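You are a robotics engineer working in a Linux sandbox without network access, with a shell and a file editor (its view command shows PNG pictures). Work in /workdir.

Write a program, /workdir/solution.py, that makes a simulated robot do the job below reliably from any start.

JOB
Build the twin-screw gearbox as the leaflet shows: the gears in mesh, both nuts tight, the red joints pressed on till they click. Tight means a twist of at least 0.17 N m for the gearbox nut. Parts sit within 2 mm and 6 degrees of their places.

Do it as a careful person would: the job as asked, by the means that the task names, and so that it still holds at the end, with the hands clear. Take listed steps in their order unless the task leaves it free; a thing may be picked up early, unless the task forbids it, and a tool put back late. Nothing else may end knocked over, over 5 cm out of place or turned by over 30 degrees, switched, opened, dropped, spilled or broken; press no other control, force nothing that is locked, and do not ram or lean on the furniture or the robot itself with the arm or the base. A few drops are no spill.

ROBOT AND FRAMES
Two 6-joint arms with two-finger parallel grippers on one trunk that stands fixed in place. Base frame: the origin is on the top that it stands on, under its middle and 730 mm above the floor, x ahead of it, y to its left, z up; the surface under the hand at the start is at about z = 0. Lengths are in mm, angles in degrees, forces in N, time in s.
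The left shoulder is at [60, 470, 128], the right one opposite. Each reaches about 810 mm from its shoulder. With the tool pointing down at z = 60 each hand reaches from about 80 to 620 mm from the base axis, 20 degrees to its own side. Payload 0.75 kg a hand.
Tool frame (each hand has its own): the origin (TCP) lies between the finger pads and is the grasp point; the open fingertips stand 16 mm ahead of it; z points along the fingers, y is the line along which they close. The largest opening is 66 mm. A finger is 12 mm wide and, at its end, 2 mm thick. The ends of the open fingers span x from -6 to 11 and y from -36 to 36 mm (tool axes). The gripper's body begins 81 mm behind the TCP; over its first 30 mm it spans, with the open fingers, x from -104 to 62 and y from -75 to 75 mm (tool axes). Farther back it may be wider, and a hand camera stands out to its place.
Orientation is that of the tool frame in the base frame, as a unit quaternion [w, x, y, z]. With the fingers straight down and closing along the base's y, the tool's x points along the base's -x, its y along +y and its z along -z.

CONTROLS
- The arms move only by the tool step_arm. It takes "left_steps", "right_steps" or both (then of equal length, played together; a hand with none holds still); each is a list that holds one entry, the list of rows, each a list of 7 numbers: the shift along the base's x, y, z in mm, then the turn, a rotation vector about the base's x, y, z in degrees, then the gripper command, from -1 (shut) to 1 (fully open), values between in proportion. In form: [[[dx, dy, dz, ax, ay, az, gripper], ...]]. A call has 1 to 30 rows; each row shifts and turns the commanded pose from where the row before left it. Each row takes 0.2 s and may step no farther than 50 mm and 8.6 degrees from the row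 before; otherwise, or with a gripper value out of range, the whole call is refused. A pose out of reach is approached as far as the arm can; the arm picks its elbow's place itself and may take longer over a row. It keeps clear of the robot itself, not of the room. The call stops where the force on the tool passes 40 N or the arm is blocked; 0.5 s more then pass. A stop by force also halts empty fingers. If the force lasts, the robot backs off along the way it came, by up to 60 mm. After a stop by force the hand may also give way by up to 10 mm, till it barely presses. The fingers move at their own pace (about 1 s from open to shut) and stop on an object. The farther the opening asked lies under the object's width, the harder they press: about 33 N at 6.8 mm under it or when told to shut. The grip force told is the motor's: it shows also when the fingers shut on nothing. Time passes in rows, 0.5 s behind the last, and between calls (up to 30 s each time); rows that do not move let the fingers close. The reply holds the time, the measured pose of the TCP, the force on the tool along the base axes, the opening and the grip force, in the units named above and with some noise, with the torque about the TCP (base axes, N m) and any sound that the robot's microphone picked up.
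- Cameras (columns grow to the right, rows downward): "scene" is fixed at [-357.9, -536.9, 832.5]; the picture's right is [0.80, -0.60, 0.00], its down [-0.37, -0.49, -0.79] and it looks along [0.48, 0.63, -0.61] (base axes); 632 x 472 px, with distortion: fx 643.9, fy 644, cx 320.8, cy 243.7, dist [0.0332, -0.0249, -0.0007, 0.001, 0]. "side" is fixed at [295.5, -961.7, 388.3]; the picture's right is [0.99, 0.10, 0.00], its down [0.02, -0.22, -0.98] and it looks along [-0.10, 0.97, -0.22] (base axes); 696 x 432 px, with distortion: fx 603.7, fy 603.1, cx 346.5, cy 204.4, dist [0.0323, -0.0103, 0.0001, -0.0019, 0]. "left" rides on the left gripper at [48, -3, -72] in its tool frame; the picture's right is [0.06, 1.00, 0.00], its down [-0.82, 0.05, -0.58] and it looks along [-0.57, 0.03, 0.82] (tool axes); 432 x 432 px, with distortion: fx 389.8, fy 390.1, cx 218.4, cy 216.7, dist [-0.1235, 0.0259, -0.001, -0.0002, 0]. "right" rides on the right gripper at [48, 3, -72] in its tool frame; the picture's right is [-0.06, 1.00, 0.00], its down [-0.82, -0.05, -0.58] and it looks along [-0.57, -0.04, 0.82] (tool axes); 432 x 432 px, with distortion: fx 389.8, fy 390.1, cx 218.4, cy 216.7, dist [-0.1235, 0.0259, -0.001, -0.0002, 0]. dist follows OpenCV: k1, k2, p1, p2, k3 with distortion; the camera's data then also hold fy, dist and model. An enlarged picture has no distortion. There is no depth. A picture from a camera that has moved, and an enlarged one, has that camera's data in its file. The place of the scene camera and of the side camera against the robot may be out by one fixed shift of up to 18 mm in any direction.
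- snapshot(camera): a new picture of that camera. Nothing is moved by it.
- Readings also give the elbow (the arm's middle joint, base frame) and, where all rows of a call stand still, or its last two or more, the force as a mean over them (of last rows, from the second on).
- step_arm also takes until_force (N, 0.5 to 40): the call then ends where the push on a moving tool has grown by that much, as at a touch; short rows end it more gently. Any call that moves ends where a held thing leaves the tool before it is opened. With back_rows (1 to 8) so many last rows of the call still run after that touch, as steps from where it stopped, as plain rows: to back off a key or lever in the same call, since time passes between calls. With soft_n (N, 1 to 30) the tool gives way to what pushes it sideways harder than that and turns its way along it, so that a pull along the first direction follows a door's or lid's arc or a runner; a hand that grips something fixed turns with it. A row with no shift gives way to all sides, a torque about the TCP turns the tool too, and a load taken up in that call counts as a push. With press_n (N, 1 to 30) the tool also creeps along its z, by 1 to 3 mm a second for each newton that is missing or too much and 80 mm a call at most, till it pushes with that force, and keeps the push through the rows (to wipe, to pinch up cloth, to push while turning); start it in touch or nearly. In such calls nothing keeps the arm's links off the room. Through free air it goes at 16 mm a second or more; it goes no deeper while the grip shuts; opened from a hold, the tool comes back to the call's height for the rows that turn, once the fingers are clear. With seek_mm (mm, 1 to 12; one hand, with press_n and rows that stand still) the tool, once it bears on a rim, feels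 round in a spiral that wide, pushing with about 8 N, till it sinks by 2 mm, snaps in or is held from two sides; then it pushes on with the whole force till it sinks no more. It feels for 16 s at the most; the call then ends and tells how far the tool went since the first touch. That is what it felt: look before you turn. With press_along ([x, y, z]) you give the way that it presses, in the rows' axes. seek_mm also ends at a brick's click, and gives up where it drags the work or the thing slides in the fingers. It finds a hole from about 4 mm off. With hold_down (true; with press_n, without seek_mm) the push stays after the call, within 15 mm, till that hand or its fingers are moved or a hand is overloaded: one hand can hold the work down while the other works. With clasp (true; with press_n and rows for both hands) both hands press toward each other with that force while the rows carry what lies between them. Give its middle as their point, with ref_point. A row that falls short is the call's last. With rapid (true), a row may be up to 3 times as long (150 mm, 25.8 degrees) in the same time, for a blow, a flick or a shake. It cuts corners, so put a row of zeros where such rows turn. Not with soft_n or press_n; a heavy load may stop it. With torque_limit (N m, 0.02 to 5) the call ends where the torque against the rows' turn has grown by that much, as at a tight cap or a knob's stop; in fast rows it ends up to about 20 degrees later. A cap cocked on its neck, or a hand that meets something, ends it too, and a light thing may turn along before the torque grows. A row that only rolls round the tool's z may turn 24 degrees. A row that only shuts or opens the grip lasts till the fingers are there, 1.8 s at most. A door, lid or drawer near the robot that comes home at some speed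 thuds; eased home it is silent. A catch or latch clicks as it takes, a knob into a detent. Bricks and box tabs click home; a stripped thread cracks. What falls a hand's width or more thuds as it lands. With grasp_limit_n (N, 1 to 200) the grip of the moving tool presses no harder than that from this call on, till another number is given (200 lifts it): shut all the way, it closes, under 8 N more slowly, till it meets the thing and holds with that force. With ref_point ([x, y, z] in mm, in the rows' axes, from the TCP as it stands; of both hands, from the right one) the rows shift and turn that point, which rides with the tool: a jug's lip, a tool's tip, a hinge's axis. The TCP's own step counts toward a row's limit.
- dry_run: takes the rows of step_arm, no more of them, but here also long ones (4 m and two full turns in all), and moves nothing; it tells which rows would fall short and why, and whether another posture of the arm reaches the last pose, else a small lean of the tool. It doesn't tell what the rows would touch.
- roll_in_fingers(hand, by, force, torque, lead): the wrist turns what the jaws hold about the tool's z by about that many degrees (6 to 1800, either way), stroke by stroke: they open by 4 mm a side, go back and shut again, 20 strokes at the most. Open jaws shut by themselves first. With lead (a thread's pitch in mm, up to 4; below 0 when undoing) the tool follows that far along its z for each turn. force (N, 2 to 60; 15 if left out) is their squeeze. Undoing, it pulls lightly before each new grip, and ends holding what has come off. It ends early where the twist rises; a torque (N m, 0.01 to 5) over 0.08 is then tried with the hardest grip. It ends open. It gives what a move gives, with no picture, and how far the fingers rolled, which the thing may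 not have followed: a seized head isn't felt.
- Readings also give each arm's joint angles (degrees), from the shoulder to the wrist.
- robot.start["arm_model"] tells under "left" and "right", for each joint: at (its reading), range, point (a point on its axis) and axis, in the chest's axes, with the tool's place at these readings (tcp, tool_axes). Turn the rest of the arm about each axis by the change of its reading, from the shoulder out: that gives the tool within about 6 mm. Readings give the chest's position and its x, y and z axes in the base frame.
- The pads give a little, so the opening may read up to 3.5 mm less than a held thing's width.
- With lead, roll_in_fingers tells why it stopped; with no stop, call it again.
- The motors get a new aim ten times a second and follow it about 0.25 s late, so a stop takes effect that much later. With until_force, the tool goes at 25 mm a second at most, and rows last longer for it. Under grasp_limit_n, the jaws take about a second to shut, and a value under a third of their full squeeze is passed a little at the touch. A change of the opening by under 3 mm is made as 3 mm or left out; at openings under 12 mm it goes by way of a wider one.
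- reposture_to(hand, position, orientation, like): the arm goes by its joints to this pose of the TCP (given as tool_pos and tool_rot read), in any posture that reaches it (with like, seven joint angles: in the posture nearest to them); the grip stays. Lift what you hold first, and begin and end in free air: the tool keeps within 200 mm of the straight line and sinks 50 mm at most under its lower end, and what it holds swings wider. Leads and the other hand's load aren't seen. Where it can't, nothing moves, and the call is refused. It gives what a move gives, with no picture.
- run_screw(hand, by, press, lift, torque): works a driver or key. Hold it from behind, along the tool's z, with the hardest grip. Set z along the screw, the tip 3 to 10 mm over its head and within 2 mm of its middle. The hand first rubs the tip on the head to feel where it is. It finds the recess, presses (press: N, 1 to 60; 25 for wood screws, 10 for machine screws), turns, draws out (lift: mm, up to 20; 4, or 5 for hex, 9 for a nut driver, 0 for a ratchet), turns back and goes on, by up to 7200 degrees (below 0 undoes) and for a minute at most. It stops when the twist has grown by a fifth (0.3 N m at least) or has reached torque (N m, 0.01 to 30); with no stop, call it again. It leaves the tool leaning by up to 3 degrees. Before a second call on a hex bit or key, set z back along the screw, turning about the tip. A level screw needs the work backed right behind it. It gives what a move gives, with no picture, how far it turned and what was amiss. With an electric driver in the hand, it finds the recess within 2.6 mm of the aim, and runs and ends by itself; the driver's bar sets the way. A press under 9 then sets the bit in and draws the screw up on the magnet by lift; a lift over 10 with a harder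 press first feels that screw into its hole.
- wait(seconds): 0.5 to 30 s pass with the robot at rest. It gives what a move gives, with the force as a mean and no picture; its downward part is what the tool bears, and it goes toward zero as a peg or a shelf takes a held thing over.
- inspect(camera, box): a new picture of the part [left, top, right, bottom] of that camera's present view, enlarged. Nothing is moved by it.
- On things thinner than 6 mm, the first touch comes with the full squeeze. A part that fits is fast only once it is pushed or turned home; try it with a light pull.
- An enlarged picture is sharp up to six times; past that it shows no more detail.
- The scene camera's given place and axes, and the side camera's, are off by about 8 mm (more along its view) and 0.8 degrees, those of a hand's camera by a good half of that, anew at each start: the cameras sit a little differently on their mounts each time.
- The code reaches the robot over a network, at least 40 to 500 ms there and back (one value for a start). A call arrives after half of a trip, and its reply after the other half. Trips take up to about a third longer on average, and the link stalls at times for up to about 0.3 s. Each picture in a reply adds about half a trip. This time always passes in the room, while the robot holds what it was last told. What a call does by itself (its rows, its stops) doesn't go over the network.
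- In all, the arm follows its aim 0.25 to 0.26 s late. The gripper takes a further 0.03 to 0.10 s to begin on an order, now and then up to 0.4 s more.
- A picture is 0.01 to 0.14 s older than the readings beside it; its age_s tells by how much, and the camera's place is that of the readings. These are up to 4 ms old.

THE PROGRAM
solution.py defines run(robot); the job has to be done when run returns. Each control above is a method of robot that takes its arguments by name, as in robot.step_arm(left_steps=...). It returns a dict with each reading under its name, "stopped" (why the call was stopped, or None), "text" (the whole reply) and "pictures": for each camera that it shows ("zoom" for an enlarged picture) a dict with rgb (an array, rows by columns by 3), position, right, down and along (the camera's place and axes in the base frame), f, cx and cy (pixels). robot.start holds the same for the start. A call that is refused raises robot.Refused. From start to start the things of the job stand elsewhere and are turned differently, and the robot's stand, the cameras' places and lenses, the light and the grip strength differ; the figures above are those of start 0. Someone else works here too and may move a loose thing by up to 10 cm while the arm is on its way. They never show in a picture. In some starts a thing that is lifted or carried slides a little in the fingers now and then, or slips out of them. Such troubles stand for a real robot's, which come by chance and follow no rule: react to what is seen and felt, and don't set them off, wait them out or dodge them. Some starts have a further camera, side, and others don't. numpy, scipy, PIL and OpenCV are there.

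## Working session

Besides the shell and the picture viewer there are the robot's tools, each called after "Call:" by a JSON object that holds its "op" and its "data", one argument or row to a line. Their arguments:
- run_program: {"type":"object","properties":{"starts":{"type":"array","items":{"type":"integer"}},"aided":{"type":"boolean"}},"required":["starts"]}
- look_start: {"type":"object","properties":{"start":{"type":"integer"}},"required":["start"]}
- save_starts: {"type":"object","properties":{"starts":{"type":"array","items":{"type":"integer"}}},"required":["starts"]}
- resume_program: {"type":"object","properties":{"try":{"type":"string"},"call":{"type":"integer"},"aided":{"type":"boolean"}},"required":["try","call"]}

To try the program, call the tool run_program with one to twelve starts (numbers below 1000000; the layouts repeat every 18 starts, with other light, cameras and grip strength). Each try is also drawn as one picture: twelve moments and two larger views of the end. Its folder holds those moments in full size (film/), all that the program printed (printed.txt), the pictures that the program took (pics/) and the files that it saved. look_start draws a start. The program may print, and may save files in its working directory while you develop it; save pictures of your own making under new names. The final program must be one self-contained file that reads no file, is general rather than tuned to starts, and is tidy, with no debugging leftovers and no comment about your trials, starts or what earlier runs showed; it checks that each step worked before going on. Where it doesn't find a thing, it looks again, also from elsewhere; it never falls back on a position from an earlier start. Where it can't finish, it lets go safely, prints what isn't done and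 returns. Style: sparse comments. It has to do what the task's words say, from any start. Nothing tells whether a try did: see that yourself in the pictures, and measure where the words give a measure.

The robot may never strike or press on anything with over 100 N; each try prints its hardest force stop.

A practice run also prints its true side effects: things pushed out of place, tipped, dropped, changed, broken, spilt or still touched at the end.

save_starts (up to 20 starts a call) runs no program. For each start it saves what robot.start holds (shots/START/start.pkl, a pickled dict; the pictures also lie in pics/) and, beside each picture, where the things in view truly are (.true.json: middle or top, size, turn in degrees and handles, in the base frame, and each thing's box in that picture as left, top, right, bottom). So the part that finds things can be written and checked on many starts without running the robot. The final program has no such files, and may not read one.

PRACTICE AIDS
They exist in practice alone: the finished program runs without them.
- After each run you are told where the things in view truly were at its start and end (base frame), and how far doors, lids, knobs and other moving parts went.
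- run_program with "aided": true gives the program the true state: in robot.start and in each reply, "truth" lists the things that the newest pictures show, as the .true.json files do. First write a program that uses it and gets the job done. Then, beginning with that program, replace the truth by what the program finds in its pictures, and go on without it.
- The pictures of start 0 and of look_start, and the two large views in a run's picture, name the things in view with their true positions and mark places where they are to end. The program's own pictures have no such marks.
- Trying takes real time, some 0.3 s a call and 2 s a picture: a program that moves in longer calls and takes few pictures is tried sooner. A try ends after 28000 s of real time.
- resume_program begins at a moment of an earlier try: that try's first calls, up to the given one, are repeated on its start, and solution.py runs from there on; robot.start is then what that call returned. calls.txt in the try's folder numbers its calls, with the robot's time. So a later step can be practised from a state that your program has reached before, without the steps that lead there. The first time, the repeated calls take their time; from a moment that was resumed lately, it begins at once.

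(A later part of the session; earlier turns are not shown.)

```bash
cd /workdir && ls && cat mk.sh && wc -l src/*.py && cat src/a_geometry.py src/b_vision.py
```

```text
basecases.pkl
bases.pkl
body.pkl
ck.sh
dbg.py
dev.py
ed.py
exp1.py
exp2.py
exp3.py
exp4.py
exp5.py
exp6.py
exp7.py
exp8.py
exp9.py
explib.py
fing.pkl
fric.pkl
lint.py
logs.py
mk.sh
mont.py
old
pics
runs
shots
show_truth.py
solution.py
src
start0
survey_data.py
t_aim.py
t_aim2.py
t_bar.py
t_base.py
t_bias.py
t_blob.py
t_body.py
t_body2.py
t_body3.py
t_cal.py
t_col.py
t_dist.py
t_exam.py
t_f0.py
t_fake.py
t_fing.py
t_fric.py
t_j.py
t_map.py
t_moves.py
t_plan.py
t_play.py
t_play2.py
t_sag.py
t_shape.py
t_spot.py
t_stiff.py
t_text.py
t_x.py
v0.py
vs.pkl
vs2.pkl
#!/bin/sh
cat src/*.py "$@" > solution.py
python3 -c "import ast;ast.parse(open('solution.py').read())"
  112 src/a_geometry.py
  239 src/b_vision.py
  104 src/c_shapes.py
  301 src/d_arm.py
  212 src/e_table.py
  132 src/f_plan.py
  212 src/g_look.py
  224 src/h_handle.py
  455 src/i_build.py
 1991 total
"""Builds the twin-screw gearbox in the order of its leaflet.

Poses are 4 x 4 matrices; twists are [x, y, z in mm, rotation vector in degrees].
"""
import itertools
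from collections import namedtuple
from contextlib import suppress

import cv2
import numpy as np
from scipy.spatial import ConvexHull, cKDTree
from scipy.spatial.transform import Rotation

RAD = np.pi / 180
X, Y, Z = np.eye(3)


class Failed(Exception):
    """A step did not work."""


# ---------------------------------------------------------------- geometry

def norm(v):
    return float(np.linalg.norm(v))


def unit(v):
    return np.asarray(v, float) / max(norm(v), 1e-12)


def wrap(angle, period=360):
    return (angle + period / 2) % period - period / 2


def angle_between(a, b):
    return np.arccos(np.clip(unit(a) @ unit(b), -1, 1)) / RAD


def pose(rotation=np.eye(3), position=(0, 0, 0)):
    T = np.eye(4)
    T[:3, :3], T[:3, 3] = rotation, position
    return T


def shift(*position):
    return pose(position=np.ravel(position))


def turn(axis, angle=1.0, about=(0, 0, 0)):
    R = cv2.Rodrigues(np.asarray(axis, float) * angle * RAD)[0]
    return pose(R, about - R @ about)


def inv(T):
    return pose(T[:3, :3].T, -T[:3, :3].T @ T[:3, 3])


def apply(T, points):
    return np.asarray(points, float) @ T[:3, :3].T + T[:3, 3]


def motion(twist, about):
    return shift(twist[:3]) @ turn(twist[3:], about=about)


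def moved(T, twist):
    return motion(twist, T[:3, 3]) @ T


def difference(A, B):
    """The twist that takes B to A."""
    return np.r_[A[:3, 3] - B[:3, 3], Rotation.from_matrix(A[:3, :3] @ B[:3, :3].T).as_rotvec() / RAD]


def transfer(offset):
    """Turns twists about one point into twists about a point at this offset from it."""
    M = np.eye(6)
    M[:3, 3:] = np.cross(np.eye(3), offset).T * RAD
    return M


def nearest_rotation(M):
    left, _, right = np.linalg.svd(M)
    return left @ right


def aligned(T, axis):
    """T with its z turned the shortest way onto axis."""
    normal = np.cross(T[:3, 2], axis)
    normal = unit(normal) if norm(normal) > 1e-9 else T[:3, 0]
    return turn(normal, angle_between(T[:3, 2], axis), T[:3, 3]) @ T


def heading(v):
    return np.arctan2(v[1], v[0]) / RAD


def to_segment(points, a, b):
    share = ((points - a) @ (b - a) / ((b - a) @ (b - a) + 1e-12)).clip(0, 1)
    return np.linalg.norm(points - a - np.outer(share, b - a), axis=1)


def spread(mm, degrees, frame=np.eye(4)):
    """Standard deviations along and about the axes of a frame, as columns of twists."""
    sd = np.r_[np.broadcast_to(mm, 3), np.broadcast_to(degrees, 3)]
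    return (np.kron(np.eye(2), frame[:3, :3]) * sd)[:, sd > 0]


DOWN = turn(Y, 180)


# ---------------------------------------------------------------- fitting shapes to pictures

def hull(corners):
    return np.unique(ConvexHull(corners).equations.round(6), axis=0)


def box_corners(low, high):
    return np.array(list(itertools.product(*zip(low, high))), float)


class Shape:
    """Visible edges (lines, rings, rod outlines) and the solids (rods, drums, blocks) that hide them.

    A ring is (x, y, z, radius, depth under the face); rods and drums are (x, y, z0, z1, radius).
    """

    def __init__(self, lines=(), rings=(), rods=(), drums=(), blocks=()):
        self.lines = np.array(lines, float).reshape(-1, 2, 3)
        self.rings, self.rods = list(rings), list(rods)
        self.drums = list(rods) + list(drums)
        self.blocks = [hull(corners) for corners in blocks]

    def edges(self, eye, scale):
        """Points on the edges, their tangents and their depths under a face; scale is px per mm at 1 mm."""
        lines = list(self.lines)
        for x, y, z0, z1, r in self.rods:
            facing = np.arctan2(eye[1] - y, eye[0] - x)
            half = np.arccos(min(1, r / max(np.hypot(eye[0] - x, eye[1] - y), 1e-6)))
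            for a in (facing - half, facing + half):
                lines.append(np.array([[x + r * np.cos(a), y + r * np.sin(a), z] for z in (z0, z1)]))
        a, b = np.array(lines).reshape(-1, 2, 3).transpose(1, 0, 2)
        ray = (a + b) / 2 - eye
        counts = (np.linalg.norm(np.cross(b - a, ray), axis=1) * scale / (ray * ray).sum(1)).clip(1, 250).astype(int)
        line = np.repeat(np.arange(len(a)), counts)
        share = (np.arange(len(line)) - (np.cumsum(counts) - counts)[line] + 0.5) / counts[line]
        span = (b - a)[line]
        out = [np.c_[a[line] + share[:, None] * span, span / np.linalg.norm(span, axis=1, keepdims=True), 0 * share]]
        for x, y, z, r, depth in self.rings:
            n = int(np.clip(2 * np.pi * r * scale / norm(eye - (x, y, z)), 8, 200))
            a = np.arange(n) * 2 * np.pi / n
            out.append(np.c_[x + r * np.cos(a), y + r * np.sin(a), z + 0 * a, -np.sin(a), np.cos(a), 0 * a, depth + 0 * a])
        out = np.vstack(out)
        return out[:, :3], out[:, 3:6], out[:, 6]

    def hides(self, points, eye, margin):
        """Which points lie behind the solids, these grown by margin."""
        d = eye - points + 1e-7
        hidden = np.zeros(len(points), bool)
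        for x, y, z0, z1, r in self.drums:
            p = points[:, :2] - (x, y)
            a, b = (d[:, :2] ** 2).sum(1), (p * d[:, :2]).sum(1)
            disc = b * b - a * ((p * p).sum(1) - (r + margin) ** 2)
            root = np.sqrt(np.maximum(disc, 0))
            ends = (np.array([[z0 - margin], [z1 + margin]]) - points[:, 2]) / d[:, 2]
            enter, leave = np.maximum((-b - root) / a, ends.min(0)), np.minimum((-b + root) / a, ends.max(0))
            hidden |= (enter < leave) & (leave > 0) & (enter < 1)
        for planes in self.blocks:
            rate = d @ planes[:, :3].T + 1e-12
            t = (margin - planes[:, 3] - points @ planes[:, :3].T) / rate
            hidden |= np.where(rate < 0, t, 0).max(1).clip(0) < np.where(rate > 0, t, 1).min(1).clip(None, 1)
        return hidden

    def distance(self, points):
        """How far the points lie outside the solids."""
        out = [(points @ planes[:, :3].T + planes[:, 3]).max(1) for planes in self.blocks]
        for x, y, z0, z1, r in self.drums:
            gaps = np.c_[np.hypot(*(points[:, :2] - (x, y)).T) - r, abs(points[:, 2] - (z0 + z1) / 2) - (z1 - z0) / 2]
            out.append(np.hypot(*gaps.clip(0).T) + gaps.max(1).clip(None, 0))
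        return np.min(out, 0)


Body = namedtuple('Body', 'shape pose')
Fit = namedtuple('Fit', 'motion score count information')


class View:
    """An undistorted picture with its camera's pose and its oriented edge points."""

    def __init__(self, picture, camera, fingers=()):
        self.rgb, self.camera, self.fingers = picture['rgb'], camera, list(fingers)
        self.f, self.centre = picture['f'], np.array([picture['cx'], picture['cy']])
        self.size = np.array(self.rgb.shape[1::-1])
        self.find_edges()

    def find_edges(self):
        image = cv2.GaussianBlur(self.rgb.astype(np.float32), (0, 0), 0.9)
        image += 0.6 * (cv2.GaussianBlur(image, (0, 0), 0.7) - cv2.GaussianBlur(image.mean(2), (0, 0), 0.7)[..., None])
        gx, gy = cv2.Scharr(image, -1, 1, 0) / 32, cv2.Scharr(image, -1, 0, 1) / 32
        a, b = (gx * gx - gy * gy).sum(2), 2 * (gx * gy).sum(2)
        strength, angle = np.sqrt(np.hypot(a, b)), np.arctan2(b, a) / 2
        floor = max(1.6, 2.8 * np.percentile(strength, 35))
        grid = np.mgrid[:self.size[1], :self.size[0]][::-1].astype(np.float32)
        step = np.array([np.cos(angle), np.sin(angle)])
        before, after = (cv2.remap(strength, *(grid + s * step), cv2.INTER_LINEAR) for s in (-1, 1))
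        peak = (strength > floor) & (strength >= before) & (strength > after)
        peak[:2], peak[-2:], peak[:, :2], peak[:, -2:] = False, False, False, False
        offset = 0.5 * (before - after)[peak] / (before - 2 * strength + after)[peak]
        self.points = (grid[:, peak] + offset * step[:, peak]).T
        self.normals = step[:, peak].T
        self.weights = strength[peak] ** 2 / (strength[peak] ** 2 + (1.5 * floor) ** 2)
        self.trees, self.maps = {}, {}

    def project(self, points):
        q = (points - self.camera[:3, 3]) @ self.camera[:3, :3]
        return q[..., :2] / np.maximum(q[..., 2:], 1) * self.f + self.centre

    def rays(self, pixels):
        q = (np.asarray(pixels) - self.centre) / self.f
        return np.concatenate([q, np.ones_like(q[..., :1])], -1) @ self.camera[:3, :3].T

    def on_plane(self, pixels, height):
        d, eye = self.rays(pixels), self.camera[:3, 3]
        return eye + d * (height - eye[2]) / np.minimum(d[..., 2:], -1e-3)

    def inside(self, pixels, border=3):
        return ((pixels > border) & (pixels < self.size - 1 - border)).all(-1)

    def hidden(self, points, bodies, margin=-0.15):
        out = np.zeros(len(points), bool)
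        for shape, T in bodies:
            out |= shape.hides(apply(inv(T), points), apply(inv(T), self.camera[:3, 3]), margin)
        return out

    def outline(self, bodies, others=(), border=3):
        """The bodies' edge points that this picture should show, with their tangents."""
        out = []
        for shape, T in bodies:
            points, tangents, depth = shape.edges(apply(inv(T), self.camera[:3, 3]), self.f / 4)
            out.append(np.c_[apply(T, points), tangents @ T[:3, :3].T, apply(T, points + np.outer(depth, Z))])
        out = np.vstack(out)
        out = out[self.inside(self.project(out[:, :3]), border)]
        out = out[~self.hidden(out[:, 6:], [*bodies, *others]) & ~self.hidden(out[:, :3], self.fingers, 0.4)]
        out = out[np.linspace(0, len(out) - 1, min(len(out), 700)).astype(int)]
        return out[:, :3], out[:, 3:6]

    def linearise(self, points, tangents, about):
        """Pixels, edge normals, and the pixels' rates for a twist about a point."""
        R = self.camera[:3, :3]
        q = (points - self.camera[:3, 3]) @ R
        depth = np.maximum(q[:, 2:], 1)
        rate = (R.T[:2] - (q[:, :2] / depth)[..., None] * R[:, 2]) * (self.f / depth)[..., None]
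        along = np.einsum('nij,nj->ni', rate, tangents)
        normals = along[:, ::-1] * (-1, 1) / (np.linalg.norm(along, axis=1, keepdims=True) + 1e-9)
        rate = np.concatenate([rate, np.cross((points - about)[:, None], rate) * RAD], 2)
        return q[:, :2] / depth * self.f + self.centre, normals, rate

    def match(self, pixels, normals, sigma):
        """For each model point: how far off the like-turned edges near it lie, and how well they support it."""
        def key(p, n):
            return np.c_[p, (2 + 2 * sigma) * np.c_[n[:, 0] ** 2 - n[:, 1] ** 2, 2 * n[:, 0] * n[:, 1]]]
        if len(self.points) < 10:
            return np.zeros(len(pixels)), np.zeros(len(pixels))
        if sigma not in self.trees:
            self.trees[sigma] = cKDTree(key(self.points, self.normals))
        distance, near = self.trees[sigma].query(key(pixels, normals), 4, distance_upper_bound=3 * sigma + 2)
        near = near % len(self.points)
        offset = ((self.points[near] - pixels[:, None]) * normals[:, None]).sum(2)
        weight = self.weights[near] * np.exp(-0.5 * ((offset / sigma) ** 2 + (distance / (1.5 * sigma + 1.5)) ** 2))
        return (weight * offset).sum(1) / (weight.sum(1) + 1e-9), weight.max(1)

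    def edge_maps(self, cell):
        """One blurred map of the edges for each of eight directions."""
        if cell not in self.maps:
            maps = np.zeros((8, *(self.size[::-1] / cell + 2).astype(int)), np.float32)
            u, v = np.rint(self.points / cell).astype(int).T
            turned = np.floor(np.arctan2(self.normals[:, 1], self.normals[:, 0]) / np.pi * 8).astype(int)
            for side in (0, 1):
                np.maximum.at(maps, ((turned + side) % 8, v, u), self.weights)
            maps = np.array([cv2.GaussianBlur(cv2.dilate(m, np.ones((2, 2))), (0, 0), 1.2) for m in maps])
            self.maps[cell] = maps - maps.mean(0)
        return self.maps[cell]

    def best_shifts(self, pixels, normals, covariance, blur, count):
        """The shifts in the picture at which most model points come to lie on like-turned edges."""
        cell = blur / 1.5
        reach = np.minimum(3.2 * np.sqrt(np.diag(covariance)) / cell + 1, 90).astype(int)
        maps = np.pad(self.edge_maps(cell), ((0, 0), (2 * reach[1],) * 2, (2 * reach[0],) * 2))
        score = np.zeros(2 * reach[::-1] + 1, np.float32)
        turned = np.rint(np.arctan2(normals[:, 1], normals[:, 0]) / np.pi * 8).astype(int) % 8
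        for (u, v), k in zip(np.rint(pixels / cell + 0.5).astype(int) + reach, turned):
            patch = maps[k, max(v, 0):v + score.shape[0], max(u, 0):u + score.shape[1]]
            if patch.shape == score.shape:
                score += patch
        shifts = (np.mgrid[:score.shape[0], :score.shape[1]][::-1].transpose(1, 2, 0) - reach) * cell
        score *= np.exp(-0.02 * (shifts @ np.linalg.inv(covariance) * shifts).sum(2))
        peaks = score >= cv2.dilate(score, np.ones((5, 5)))
        return shifts[peaks][np.argsort(-score[peaks])[:count]]


def fit(views, bodies, modes, others=(), about=None, tries=8):
    """The rigid motion, within the spread `modes`, that lays the bodies' edges on those in the pictures."""
    about = bodies[0].pose[:3, 3] if about is None else about
    random, k = np.random.default_rng(0), modes.shape[1]

    def carry(M, points, tangents):
        return apply(M, points), tangents @ M[:3, :3].T

    def outlines(a, border=3):
        M = motion(modes @ a, about)
        return [carry(inv(M), *v.outline([Body(s, M @ T) for s, T in bodies], others, border)) for v in views]

    def descend(a, samples, sigmas):
        for sigma in sigmas:
            M, centre = motion(modes @ a, about), about + (modes @ a)[:3]
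            H, g, support = np.zeros((6, 6)), np.zeros(6), []
            for view, sample in zip(views, samples):
                pixels, normals, rate = view.linearise(*carry(M, *sample), centre)
                offset, weight = view.match(pixels, normals, sigma)
                J = np.einsum('ni,nij->nj', normals, rate)
                H += (J.T * weight) @ J / (4 * sigma ** 2)
                g += (J.T * weight) @ offset / (4 * sigma ** 2)
                support.append(weight)
            step = np.linalg.solve(modes.T @ H @ modes + np.eye(k), modes.T @ g - a)
            a = a + step * (1.4 if sigma > 1 else 1)
        return a, np.concatenate(support), H

    samples = outlines(np.zeros(k), -60)
    lead, sample = max(zip(views, samples), key=lambda pair: len(pair[1][0]))
    if len(sample[0]) < 8:
        return Fit(np.eye(4), 0.0, 0, np.zeros((6, 6)))
    rate = lead.linearise(*sample, about)[2]
    mean = rate.mean(0) @ modes
    covariance = mean @ mean.T + np.eye(2)
    gain = mean.T @ np.linalg.inv(covariance)
    free = np.eye(k) - gain @ mean
    _, warps, ways = np.linalg.svd(((rate @ modes - mean) @ free).reshape(-1, k) / np.sqrt(len(rate)), full_matrices=False)
    blur = float(np.clip(np.round(norm(warps) * 0.4), 2, 5))
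    starts = [np.zeros(k)]
    for n, share in enumerate([0, *np.linspace(-2.8, 2.8, tries if warps[0] > 1 else 0)]):
        a = free @ ways.T @ np.r_[share, random.normal(size=k - 1) * 0.7 * (n > 0)]
        shifted, normals, _ = lead.linearise(*carry(motion(modes @ a, about), *sample), about)
        starts += [a + gain @ offset for offset in lead.best_shifts(shifted, normals, covariance, blur, 1 if n else 3)]
    schedule = [blur] * 3 + [s for s in (4.0, 3.0, 3.0, 2.0, 2.0) if s < blur] + [1.4, 1.4, 1.0, 1.0]
    a = max((descend(a, samples, schedule) for a in starts), key=lambda f: f[1].sum() - f[0] @ f[0])[0]
    for sigmas in ([1.4, 1.0, 1.0], [0.7] * 3):
        a, support, H = descend(a, outlines(a), sigmas)
    return Fit(motion(modes @ a, about), float(support.mean()) if len(support) else 0.0, len(support), H)
```

```bash
cd /workdir && cat src/c_shapes.py src/d_arm.py
```

```text
# ---------------------------------------------------------------- the shapes of things

TIP, PAD, HALF_TIP = 16.0, 4.0, 5.05    # the fingertips' z, their middle's x and half their width in the tool frame
PLATE, HOLES, PINS, STUDS = 74.0, 42.0, 10.5, 84.0


def finger_section(side, back):
    return [(x, side * y, TIP - back) for x in (PAD + HALF_TIP + 0.204 * back, PAD - HALF_TIP - 0.32 * back)
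            for y in (0.078 * back, 1.5 + 0.42 * back)]


def finger_shape(side):
    tip, root = finger_section(side, 0), finger_section(side, 70)
    return Shape(lines=[(tip[0], tip[2]), (tip[0], tip[1]), *zip(tip[:3], root)], blocks=[tip + root])


def rectangle(x, y, z, corner):
    return [((s * x, corner - y, z), (s * x, y - corner, z)) for s in (-1, 1)] + \
           [((corner - x, s * y, z), (x - corner, s * y, z)) for s in (-1, 1)]


def base_shape():
    rings, rods = [], []
    blocks = [box_corners((-26, -98, PLATE - 6), (26, 98, PLATE)), box_corners((-40, -108, 0), (40, 108, 8))]
    for s in (-1, 1):
        rings += [(0, s * HOLES, PLATE, 6.5, 0), (0, s * PINS, 81.4, 5.5, 0), (0, s * PINS, 99, 2.2, 0),
                  (0, s * STUDS, 122.2, 1.9, 0), (0, s * STUDS, PLATE, 2.8, 0)]
        rods += [(0, s * PINS, PLATE, 81.4, 5.5), (0, s * PINS, 81.4, 98.3, 2.85), (0, s * STUDS, PLATE, 121.4, 2.8)]
        blocks.append(box_corners((-22, s * 78, 8), (22, s * 95, PLATE - 6)))
    return Shape(rectangle(26, 98, PLATE, 4) + rectangle(40, 108, 8, 4), rings, rods, [(0, 0, 20, PLATE - 6, 16)], blocks)


def teeth(count, z, flank):
    """The outline of a gear's face; a flank is a list of (radius, half thickness) from root to tip."""
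    tooth = [(r, -t, z) for r, t in flank] + [(r, t, z) for r, t in flank[::-1]]
    lines = [line for line in itertools.pairwise(tooth) if norm(np.subtract(*line)) > 0.1]
    return [apply(turn(Z, 360 * k / count), line) for k in range(count) for line in lines]


def turned(rods, rings, drums=(), lines=()):
    """A round part from its rods and drums (z0, z1, radius) and its rings (z, radius, depth under the face)."""
    return Shape(lines, *([(0, 0, *item) for item in items] for items in (rings, rods, drums)))


def bar_shape():
    holes = [(s * x, 0, 8, r, 0) for s in (-1, 1) for x, r in ((HOLES, 6.25), (STUDS, 3.6))]
    return Shape(rectangle(97, 13, 7.8, 5) + rectangle(97, 13, 0.2, 5), holes, blocks=[box_corners((-97, -13, 0.2), (97, 13, 7.8))])


def lying(height, lean=90):
    return shift(0, 0, height) @ turn(Y, lean)


class Kind:
    """A kind of part. Its frame lies in its lower end as built in, with z up.

    tint and area tell it from others; rests are the ways it can lie on the table, the likeliest first;
    the fingers hold it at z = grip, where it is `width` wide; its looks repeat after `period` degrees.
    """

    def __init__(self, name, shape, size, tint, area, rests, grip, width, period=0, two_way=False):
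        self.name, self.shape, self.tint, self.area = name, shape, np.array(tint), area
        self.grip, self.width, self.period, self.two_way = grip, width, period, two_way
        self.radius, self.height = size
        self.toothless = Shape((), shape.rings, shape.rods, shape.drums) if 0 < period < 90 else shape
        self.middle, self.extent = np.array([0, 0, self.height / 2]), max(self.radius, self.height / 2)
        self.rests = [shift(*-apply(rest, self.middle)[:2], 0) @ rest for rest in rests]
        rims = [(r * np.cos(a), r * np.sin(a), z) for _, _, z0, z1, r in shape.drums for z in (z0, z1) for a in np.arange(8) * 45 * RAD]
        self.corners = np.array(rims or [(x, y, z) for x in np.linspace(-97, 97, 9) for y in (-13, 13) for z in (0, 8)])


FINGERS = {side: finger_shape(side) for side in (-1, 1)}
BASE = base_shape()
UPRIGHT = np.eye(4)
BUSH = Kind(
    'bush', turned([(0.6, 7.3, 5.97), (7.3, 14.7, 8.5)], [(0.6, 5.97, 0), (7.3, 8.5, 0), (14.7, 8.5, 0), (15, 4, 0), (14.2, 3.2, 0.8),
                                                         (0, 4, 0), (0.8, 3.2, -0.8)]),
    (8.5, 15), (0.46, -0.34, -0.3), 350, [UPRIGHT, lying(15, 180), lying(8.5)], 12, 17)
LARGE_GEAR = Kind(
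    'large gear', turned([(1, 14, 3), (24, 31.4, 7), (32, 63, 3)], [(1, 3, 0), (24, 7, 0), (31.4, 7, 0), (32, 6.4, 0), (63, 3, 0), (64, 2, 0)],
                         [(14, 24, 20.8)], teeth(28, 24, [(19.05, 1.35), (20.85, 0.91), (22.3, 0.3)]) + teeth(28, 14, [(21, 0.9), (22.3, 0.3)])),
    (22.3, 64), (0.19, 0.07, 0.25), 1700, [UPRIGHT, lying(1.6, 36), lying(44, 121)], 46, 6, 360 / 28)
SMALL_GEAR = Kind(
    'small gear', turned([], [(11, 3.96, 0), (10.2, 3.16, 0.8), (11, 8.65, 0), (0, 3.96, 0)], [(0, 11, 10.5)],
                         teeth(14, 11, [(8.65, 1), (10.5, 0.86), (11.88, 0.28)]) + teeth(14, 0, [(10.7, 0.86), (11.88, 0.28)])),
    (11.9, 11), (0.23, -0.21, -0.1), 490, [UPRIGHT, lying(11.7)], 6.5, 23.3, 360 / 14, True)
SLEEVE = Kind(
    'sleeve', turned([(0.2, 27.7, 7.47)], [(0, 7.47, 0), (27.7, 7.47, 0), (28.1, 4.15, 0), (27.2, 3.33, 0.9), (0, 4.15, 0)]),
    (7.5, 28), (0.09, 0.10, -1.24), 340, [UPRIGHT, lying(7.5)], 18, 15, 0, True)
BAR = Kind('bar', bar_shape(), (97, 8), (-0.25, 0.66, -0.4), 5000, [shift(0, 0, 13), UPRIGHT], 4, 26, 180, True)
NUT = Kind(
    'nut', turned([(0, 4, 7)], [(0, 7, 0), (13, 3.3, 0), (0, 3.3, 0)], [(4, 13, 12.1)],
                  [line for z in (4, 13) for line in teeth(30, z, [(12.03, 1.26), (12.6, 0)])]),
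    (12.5, 13), (0.15, 0.15, 0.2), 560, [UPRIGHT, lying(13, 180), lying(12.4)], 8, 25, 12)
JOINT = Kind(
    'joint', turned([(0.3, 14.5, 7.5), (16, 19, 4.3), (20.5, 29, 7.5)],
                    [(0, 4, 0), (0.8, 3.16, -0.8), (0.3, 7.5, 0), (12, 7.5, 0), (16, 6, 0), (19, 6, 0), (29, 7.5, 0), (30, 6.5, 0)],
                    [(14.5, 16, 6), (19, 20.5, 6), (29, 30, 6.5)]),
    (7.5, 30), (0.96, 0.02, -0.75), 650, [lying(7.5), UPRIGHT, lying(30, 180)], 24.5, 15)
KINDS, GEARS = [BUSH, LARGE_GEAR, SMALL_GEAR, SLEEVE, BAR, NUT, JOINT], [LARGE_GEAR, SMALL_GEAR]
OTHER_TINTS = np.array([(0.33, -0.17, 0.05), (0.37, -0.05, -1.05)])    # wood, brown plugs
TINT_SCALE = np.array([1, 1, 0.2], np.float32)


# ---------------------------------------------------------------- arms

JOINTS = [0, 1, 3, 4, 5, 6]
POSTURES = np.array([[-170, 170], [-42, 66], [14, 160], [-100, 100], [12, 121], [-168, 168]])
ERROR_SPREAD = np.array([30, 30, 12, .3, .3, 2] + [1, 1, 1.5, 3, 3, 3] + [.01, .7, .7, 1.5, 1.5, .01] + [1, 1, 1.5, .4, .4, .4])
SLACK = np.diag([.5, .5, .5, .15, .15, .15]) ** 2
# in free air a joint's command = its reading + its sag + a play that lies within the friction's dead band
SAG, ELBOW_SAG, HAND_WEIGHT = np.array([0, .42, .55, 1, .5, 0]), 0.6, 8.75
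DEAD_BAND = np.array([.13, .6, .3, .1, .11, .12])


class Linkage:
    """An arm's kinematics as its motors read them."""

    def __init__(self, model, chest):
        self.rest = np.array(model['at'])[JOINTS]
        self.axes = np.array([unit(model['axis'][j]) for j in JOINTS])
        self.points = np.array(model['point'])[JOINTS] + chest
        self.tool = pose(nearest_rotation(np.array(model['tool_axes']).T), np.array(model['tcp']) + chest)

    def chain(self, q):
        """The tool's pose, and each joint's axis and a point on it."""
        T, axes, points = np.eye(4), np.empty((6, 3)), np.empty((6, 3))
        for j in range(6):
            axes[j], points[j] = T[:3, :3] @ self.axes[j], T[:3, :3] @ self.points[j] + T[:3, 3]
            T = T @ turn(self.axes[j], q[j] - self.rest[j], self.points[j])
        return T @ self.tool, axes, points


def joint_twists(T, axes, points):
    return np.c_[np.cross(axes, T[:3, 3] - points) * RAD, axes].T


def solve_joints(chain, target, q):
    """Joint angles near q that give the target pose, or None."""
    scale = np.r_[1, 1, 1, 3, 3, 3]
    for _ in range(20):
        T, axes, points = chain(q)
        error = difference(target, T) * scale
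        if norm(error) < 0.02:
            return q
        J = joint_twists(T, axes, points) * scale[:, None]
        step = np.linalg.solve(J.T @ J + 0.003 * np.eye(6), J.T @ error)
        q = q + step / max(1, abs(step).max() / 25)
    return None


def opening_command(width):
    return float(np.clip(width / 33 - 1, -1, 1))


def camera_pose(picture):
    return pose(nearest_rotation(np.c_[picture['right'], picture['down'], picture['along']]), picture['position'])


class Arm:
    """One arm: where it truly is, and how to move it in spite of its joints' friction."""

    def __init__(self, robot, name):
        self.robot, self.name = robot, name
        self.linkage = Linkage(robot.start['arm_model'][name], np.array(robot.start['chest position']))
        self.sense = np.sign(self.linkage.axes[5] @ self.linkage.tool[:3, 2])
        self.errors, self.covariance, self.sightings = np.zeros(24), np.diag(ERROR_SPREAD ** 2), []
        self.heard = ''
        self.read(robot.start)
        self.given_mount = inv(self.linkage.chain(self.q)[0]) @ camera_pose(robot.start['pictures'][name])
        self.mount = self.given_mount
        self.lens = robot.start['pictures'][name]
        self.command, self.grip, self.load = self.bearing(self.q), 1.0, None

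    def call(self, control, **arguments):
        try:
            return getattr(self.robot, control)(**arguments)
        except self.robot.Refused as refusal:
            raise Failed(f'{control} was refused: {refusal}') from None

    def read(self, reply):
        w, x, y, z = reply[self.name + '_tool_rot']
        told = pose(Rotation.from_quat([x, y, z, w]).as_matrix(), reply[self.name + '_tool_pos'])
        self.update_joints(told, np.array(reply[self.name + '_joint angles'])[JOINTS])
        self.width, self.force = reply[self.name + '_gripper_width'], np.array(reply[self.name + '_contact_force'])
        self.reply, self.heard = reply, self.heard + str(reply.get('heard', ''))

    def update_joints(self, told, near):
        q = solve_joints(self.linkage.chain, told, near)
        self.q = near if q is None else q

    # ---- calibration

    def levers(self, q, point=(0, 0, -100)):
        T, axes, points = self.linkage.chain(q)
        return np.cross(axes, apply(T, point) - points)[:, 2] / 300

    def chain(self, q):
        """Like Linkage.chain, with the errors of the stand, the joints' zeros, their sag and the flange."""
        stand, zeros, sag, flange = self.errors.reshape(4, 6)
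        T, axes, points = self.linkage.chain(q + zeros + sag * self.levers(q))
        S = motion(stand, self.linkage.points[0])
        return S @ T @ motion(flange, np.zeros(3)), axes @ S[:3, :3].T, apply(S, points)

    def sensitivity(self, q):
        T, axes, points = self.chain(q)
        J = joint_twists(T, axes, points)
        return T, np.hstack([transfer(T[:3, 3] - points[0]), J, J * self.levers(q), np.kron(np.eye(2), T[:3, :3])])

    def doubt(self, about):
        """The spread of the hand's true pose, as twists about a point."""
        T, J = self.sensitivity(self.q)
        return transfer(about - T[:3, 3]) @ np.linalg.cholesky(J @ self.covariance @ J.T + 2 * SLACK)

    def learn(self, seen, about):
        """Takes in a fit of something fixed, which shows where the hand truly is."""
        tool = inv(seen.motion) @ self.tool
        away = transfer(tool[:3, 3] - about)
        noise = away @ np.linalg.inv(seen.information + 1e-4 * np.eye(6)) @ away.T
        self.sightings.append((self.q, tool, np.linalg.inv(4 * noise + SLACK)))
        for rounds in range(4):
            H, g = np.diag(ERROR_SPREAD ** -2), -self.errors * ERROR_SPREAD ** -2
            for q, tool, W in self.sightings:
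                T, J = self.sensitivity(q)
                miss = difference(tool, T)
                W = W / (1 + (rounds > 1) * (miss @ W @ miss) / 25)
                H, g = H + J.T @ W @ J, g + J.T @ W @ miss
            self.covariance = np.linalg.inv(H)
            self.errors = self.errors + self.covariance @ g

    def anchor(self):
        """Lays the world's frame so that this arm stands where it is said to; returns the change of frame."""
        stand = motion(self.errors[:6], self.linkage.points[0])
        change = inv(motion(self.errors[:6] * (1, 1, 0, 0, 0, 1), self.linkage.points[0]))
        self.errors[:6] = difference(change @ stand @ shift(self.linkage.points[0]), shift(self.linkage.points[0]))
        self.sightings = [(q, change @ tool, weight) for q, tool, weight in self.sightings]
        return change

    @property
    def tool(self):
        return self.chain(self.q)[0]

    @property
    def roll(self):
        """The last joint's angle, counted in the sense in which it turns a nut on."""
        return self.sense * self.q[5]

    @property
    def shoulder(self):
        return self.chain(self.q)[2][1]

    # ---- looking

    def fingers(self, tool, width):
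        return [Body(shape, tool @ shift(0, side * width / 2, 0)) for side, shape in FINGERS.items()]

    def view(self, picture, q, width):
        tool = self.chain(q)[0]
        return View(picture, tool @ self.mount, self.fingers(tool, width))

    def picture(self, points=None, least=72):
        """A new picture of the hand's camera, enlarged on the points if there are any."""
        size = np.array(self.lens['rgb'].shape[1::-1])
        low, side = np.zeros(2), size.min()
        if points is not None:
            ahead = apply(inv(self.tool @ self.mount), points)
            pixels = ahead[:, :2] / np.maximum(ahead[:, 2:], 1) * self.lens['f'] + (self.lens['cx'], self.lens['cy'])
            pixels = pixels.clip(0, size)
            side = np.clip(np.ptp(pixels, axis=0).max(), least, side)
            low = ((pixels.min(0) + pixels.max(0) - side) / 2).clip(0, size - side)
        box = [int(v) for v in (*low, *(low + side))]
        picture = self.call('inspect', camera=self.name, box=box)['pictures']['zoom']
        self.update_joints(camera_pose(picture) @ inv(self.given_mount), self.q)
        return picture

    def look(self, points=None, least=72):
        picture = self.picture(points, least)
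        return self.view(picture, self.q, self.width)

    def find_mount(self):
        """Finds from the open fingers in its picture how the camera sits on the hand."""
        view = View(self.picture(), self.given_mount)
        seen = fit([view], self.fingers(np.eye(4), self.width), spread(5, 0.4), about=np.zeros(3), tries=30)
        if seen.score > 0.65:
            self.mount = inv(seen.motion) @ self.given_mount
        return seen.score > 0.65

    # ---- moving

    def joints_for(self, T, near=None):
        """The joint angles for a true tool pose, or None where it is out of reach."""
        if near is None:
            wrist = apply(T, (0, 0, -200)) - self.shoulder
            if not 150 < norm(wrist) < 602:
                return None
            near = np.array([0.0, 15, 80, 0, 85, 0])
            start, axes, points = self.chain(near)
            swing = wrap(heading(wrist) - heading(start[:3, 3] - points[0]))
            near[0] = swing * np.sign(axes[0, 2])
            near[5] = wrap(heading(aligned(T, -Z)[:3, 0]) - heading(start[:3, 0]) - swing) * np.sign(axes[5, 2])
        q = solve_joints(self.chain, T, near)
        if q is None:
            return None
        q = wrap(q)
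        return q if ((q > POSTURES[:, 0]) & (q < POSTURES[:, 1])).all() else None

    def bearing(self, q):
        """The command that would hold the joints at q if they had no friction."""
        _, axes, points = self.linkage.chain(q)
        return q + SAG * self.levers(q) + np.eye(6)[1] * ELBOW_SAG * np.cross(axes[1], points[2] - points[1])[2] / 300

    def step(self, rows, **options):
        self.read(self.call('step_arm', **{self.name + '_steps': [[[*map(float, row), self.grip] for row in rows]]}, **options))
        stopped = self.reply['stopped'] or 'out of reach' in self.reply['text'] and 'out of reach'
        if stopped:
            self.command = self.bearing(self.q)
        return stopped

    def send(self, commands, stride=36, **options):
        """Runs the commanded pose through a list of joint angles; returns why it stopped, if it did."""
        rows = []
        for a, b in zip([self.command, *commands], commands):
            for count in itertools.count(int(abs(b - a).max() / 7) + 1):
                poses = [self.linkage.chain(q)[0] for q in np.linspace(a, b, count + 1)]
                steps = [difference(B, A) for A, B in zip(poses, poses[1:])]
                if all(norm(step[:3]) < stride and norm(step[3:]) < 8 for step in steps):
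                    break
            rows += steps
        rows += [np.zeros(6)] * 3
        self.command = commands[-1]
        for first in range(0, len(rows), 30):
            stopped = self.step(rows[first:first + 30], **options)
            if stopped:
                return stopped
        return None

    def commands_for(self, waypoints):
        """Commands that lead the joints through the waypoints, taking up the play at each reversal."""
        commands, at = [], self.q
        play = (self.command - self.bearing(at)).clip(-DEAD_BAND, DEAD_BAND)
        for q in waypoints:
            taken_up = np.where(abs(q - at) > 0.04, np.sign(q - at) * DEAD_BAND, play)
            if abs(taken_up - play).max() > 0.3 and abs(q - at).max() > 0.8:
                commands.append(self.bearing(at) + taken_up)
            commands.append(self.bearing(q) + taken_up)
            play, at = taken_up, q
        return commands, play

    def follow(self, waypoints):
        """Moves through free air; backs off where something is in the way."""
        way = [self.q, *waypoints]
        commands, play = self.commands_for(waypoints)
        stopped = self.send(commands)
        if stopped or norm(self.force) > 26 or self.force[2] > 17:
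            a, b = min(itertools.pairwise(way), key=lambda ends: to_segment(self.q[None], *ends)[0])
            self.send([self.bearing(self.q + (a - b) / max(1, abs(a - b).max() / 5))])
            raise Failed(f'the {self.name} arm was stopped: {stopped or "it meets something"}')
        self.command = self.bearing(self.q) + play

    def push_to(self, T):
        """Moves slowly on a straight line where something may be in the way."""
        return self.send(self.commands_for(self.line_to(T, 3))[0])

    def press_to(self, T, force):
        """Bears down so that the fingertips push with this force once the tool is at T."""
        q = self.line_to(T)[-1]
        levers = self.levers(q, (PAD, 0, TIP))
        goal = self.bearing(q) - SAG * levers * force / HAND_WEIGHT - DEAD_BAND * (10 * levers).clip(-1, 1)
        self.send(list(np.linspace(self.command, goal, 7)[1:]))

    def seek(self):
        """Feels round for a hole. Only a stop tells where the command is then, so a touch follows if there was none."""
        if not self.step([np.zeros(6)] * 2, press_n=6, seek_mm=3, press_along=[0, 0, -1]):
            self.command = self.bearing(self.q)
            self.step([[0, 0, -0.5, 0, 0, 0]] * 14, until_force=0.5)
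            say('  touch', self.reply['stopped'], self.force)

    def relax(self):
        self.send([self.bearing(self.q)])

    def line_to(self, T, spacing=20):
        """Waypoints on the straight line to T."""
        start, waypoints = self.tool, [self.q]
        way = difference(T, start)
        count = int(max(norm(way[:3]) / spacing, norm(way[3:]) / 10)) + 1
        for share in np.arange(1, count + 1) / count:
            waypoints.append(solve_joints(self.chain, moved(start, way * share), waypoints[-1]))
            if waypoints[-1] is None:
                raise Failed(f'the {self.name} arm does not reach')
        return waypoints[1:]

    def move_to(self, T, within=None, tries=4):
        """Goes straight to T, again and again till it is about within (sideways, up) of it; returns whether it is."""
        for n in range(tries):
            self.follow(self.line_to(T))
            miss = difference(T, self.tool) / (1 + n / 6)
            if within is None or (norm(miss[:2]) < within[0] and abs(miss[2]) < within[1]):
                return True
        return False

    def set_opening(self, width):
        self.grip = opening_command(width)
        self.step([np.zeros(6)])
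```

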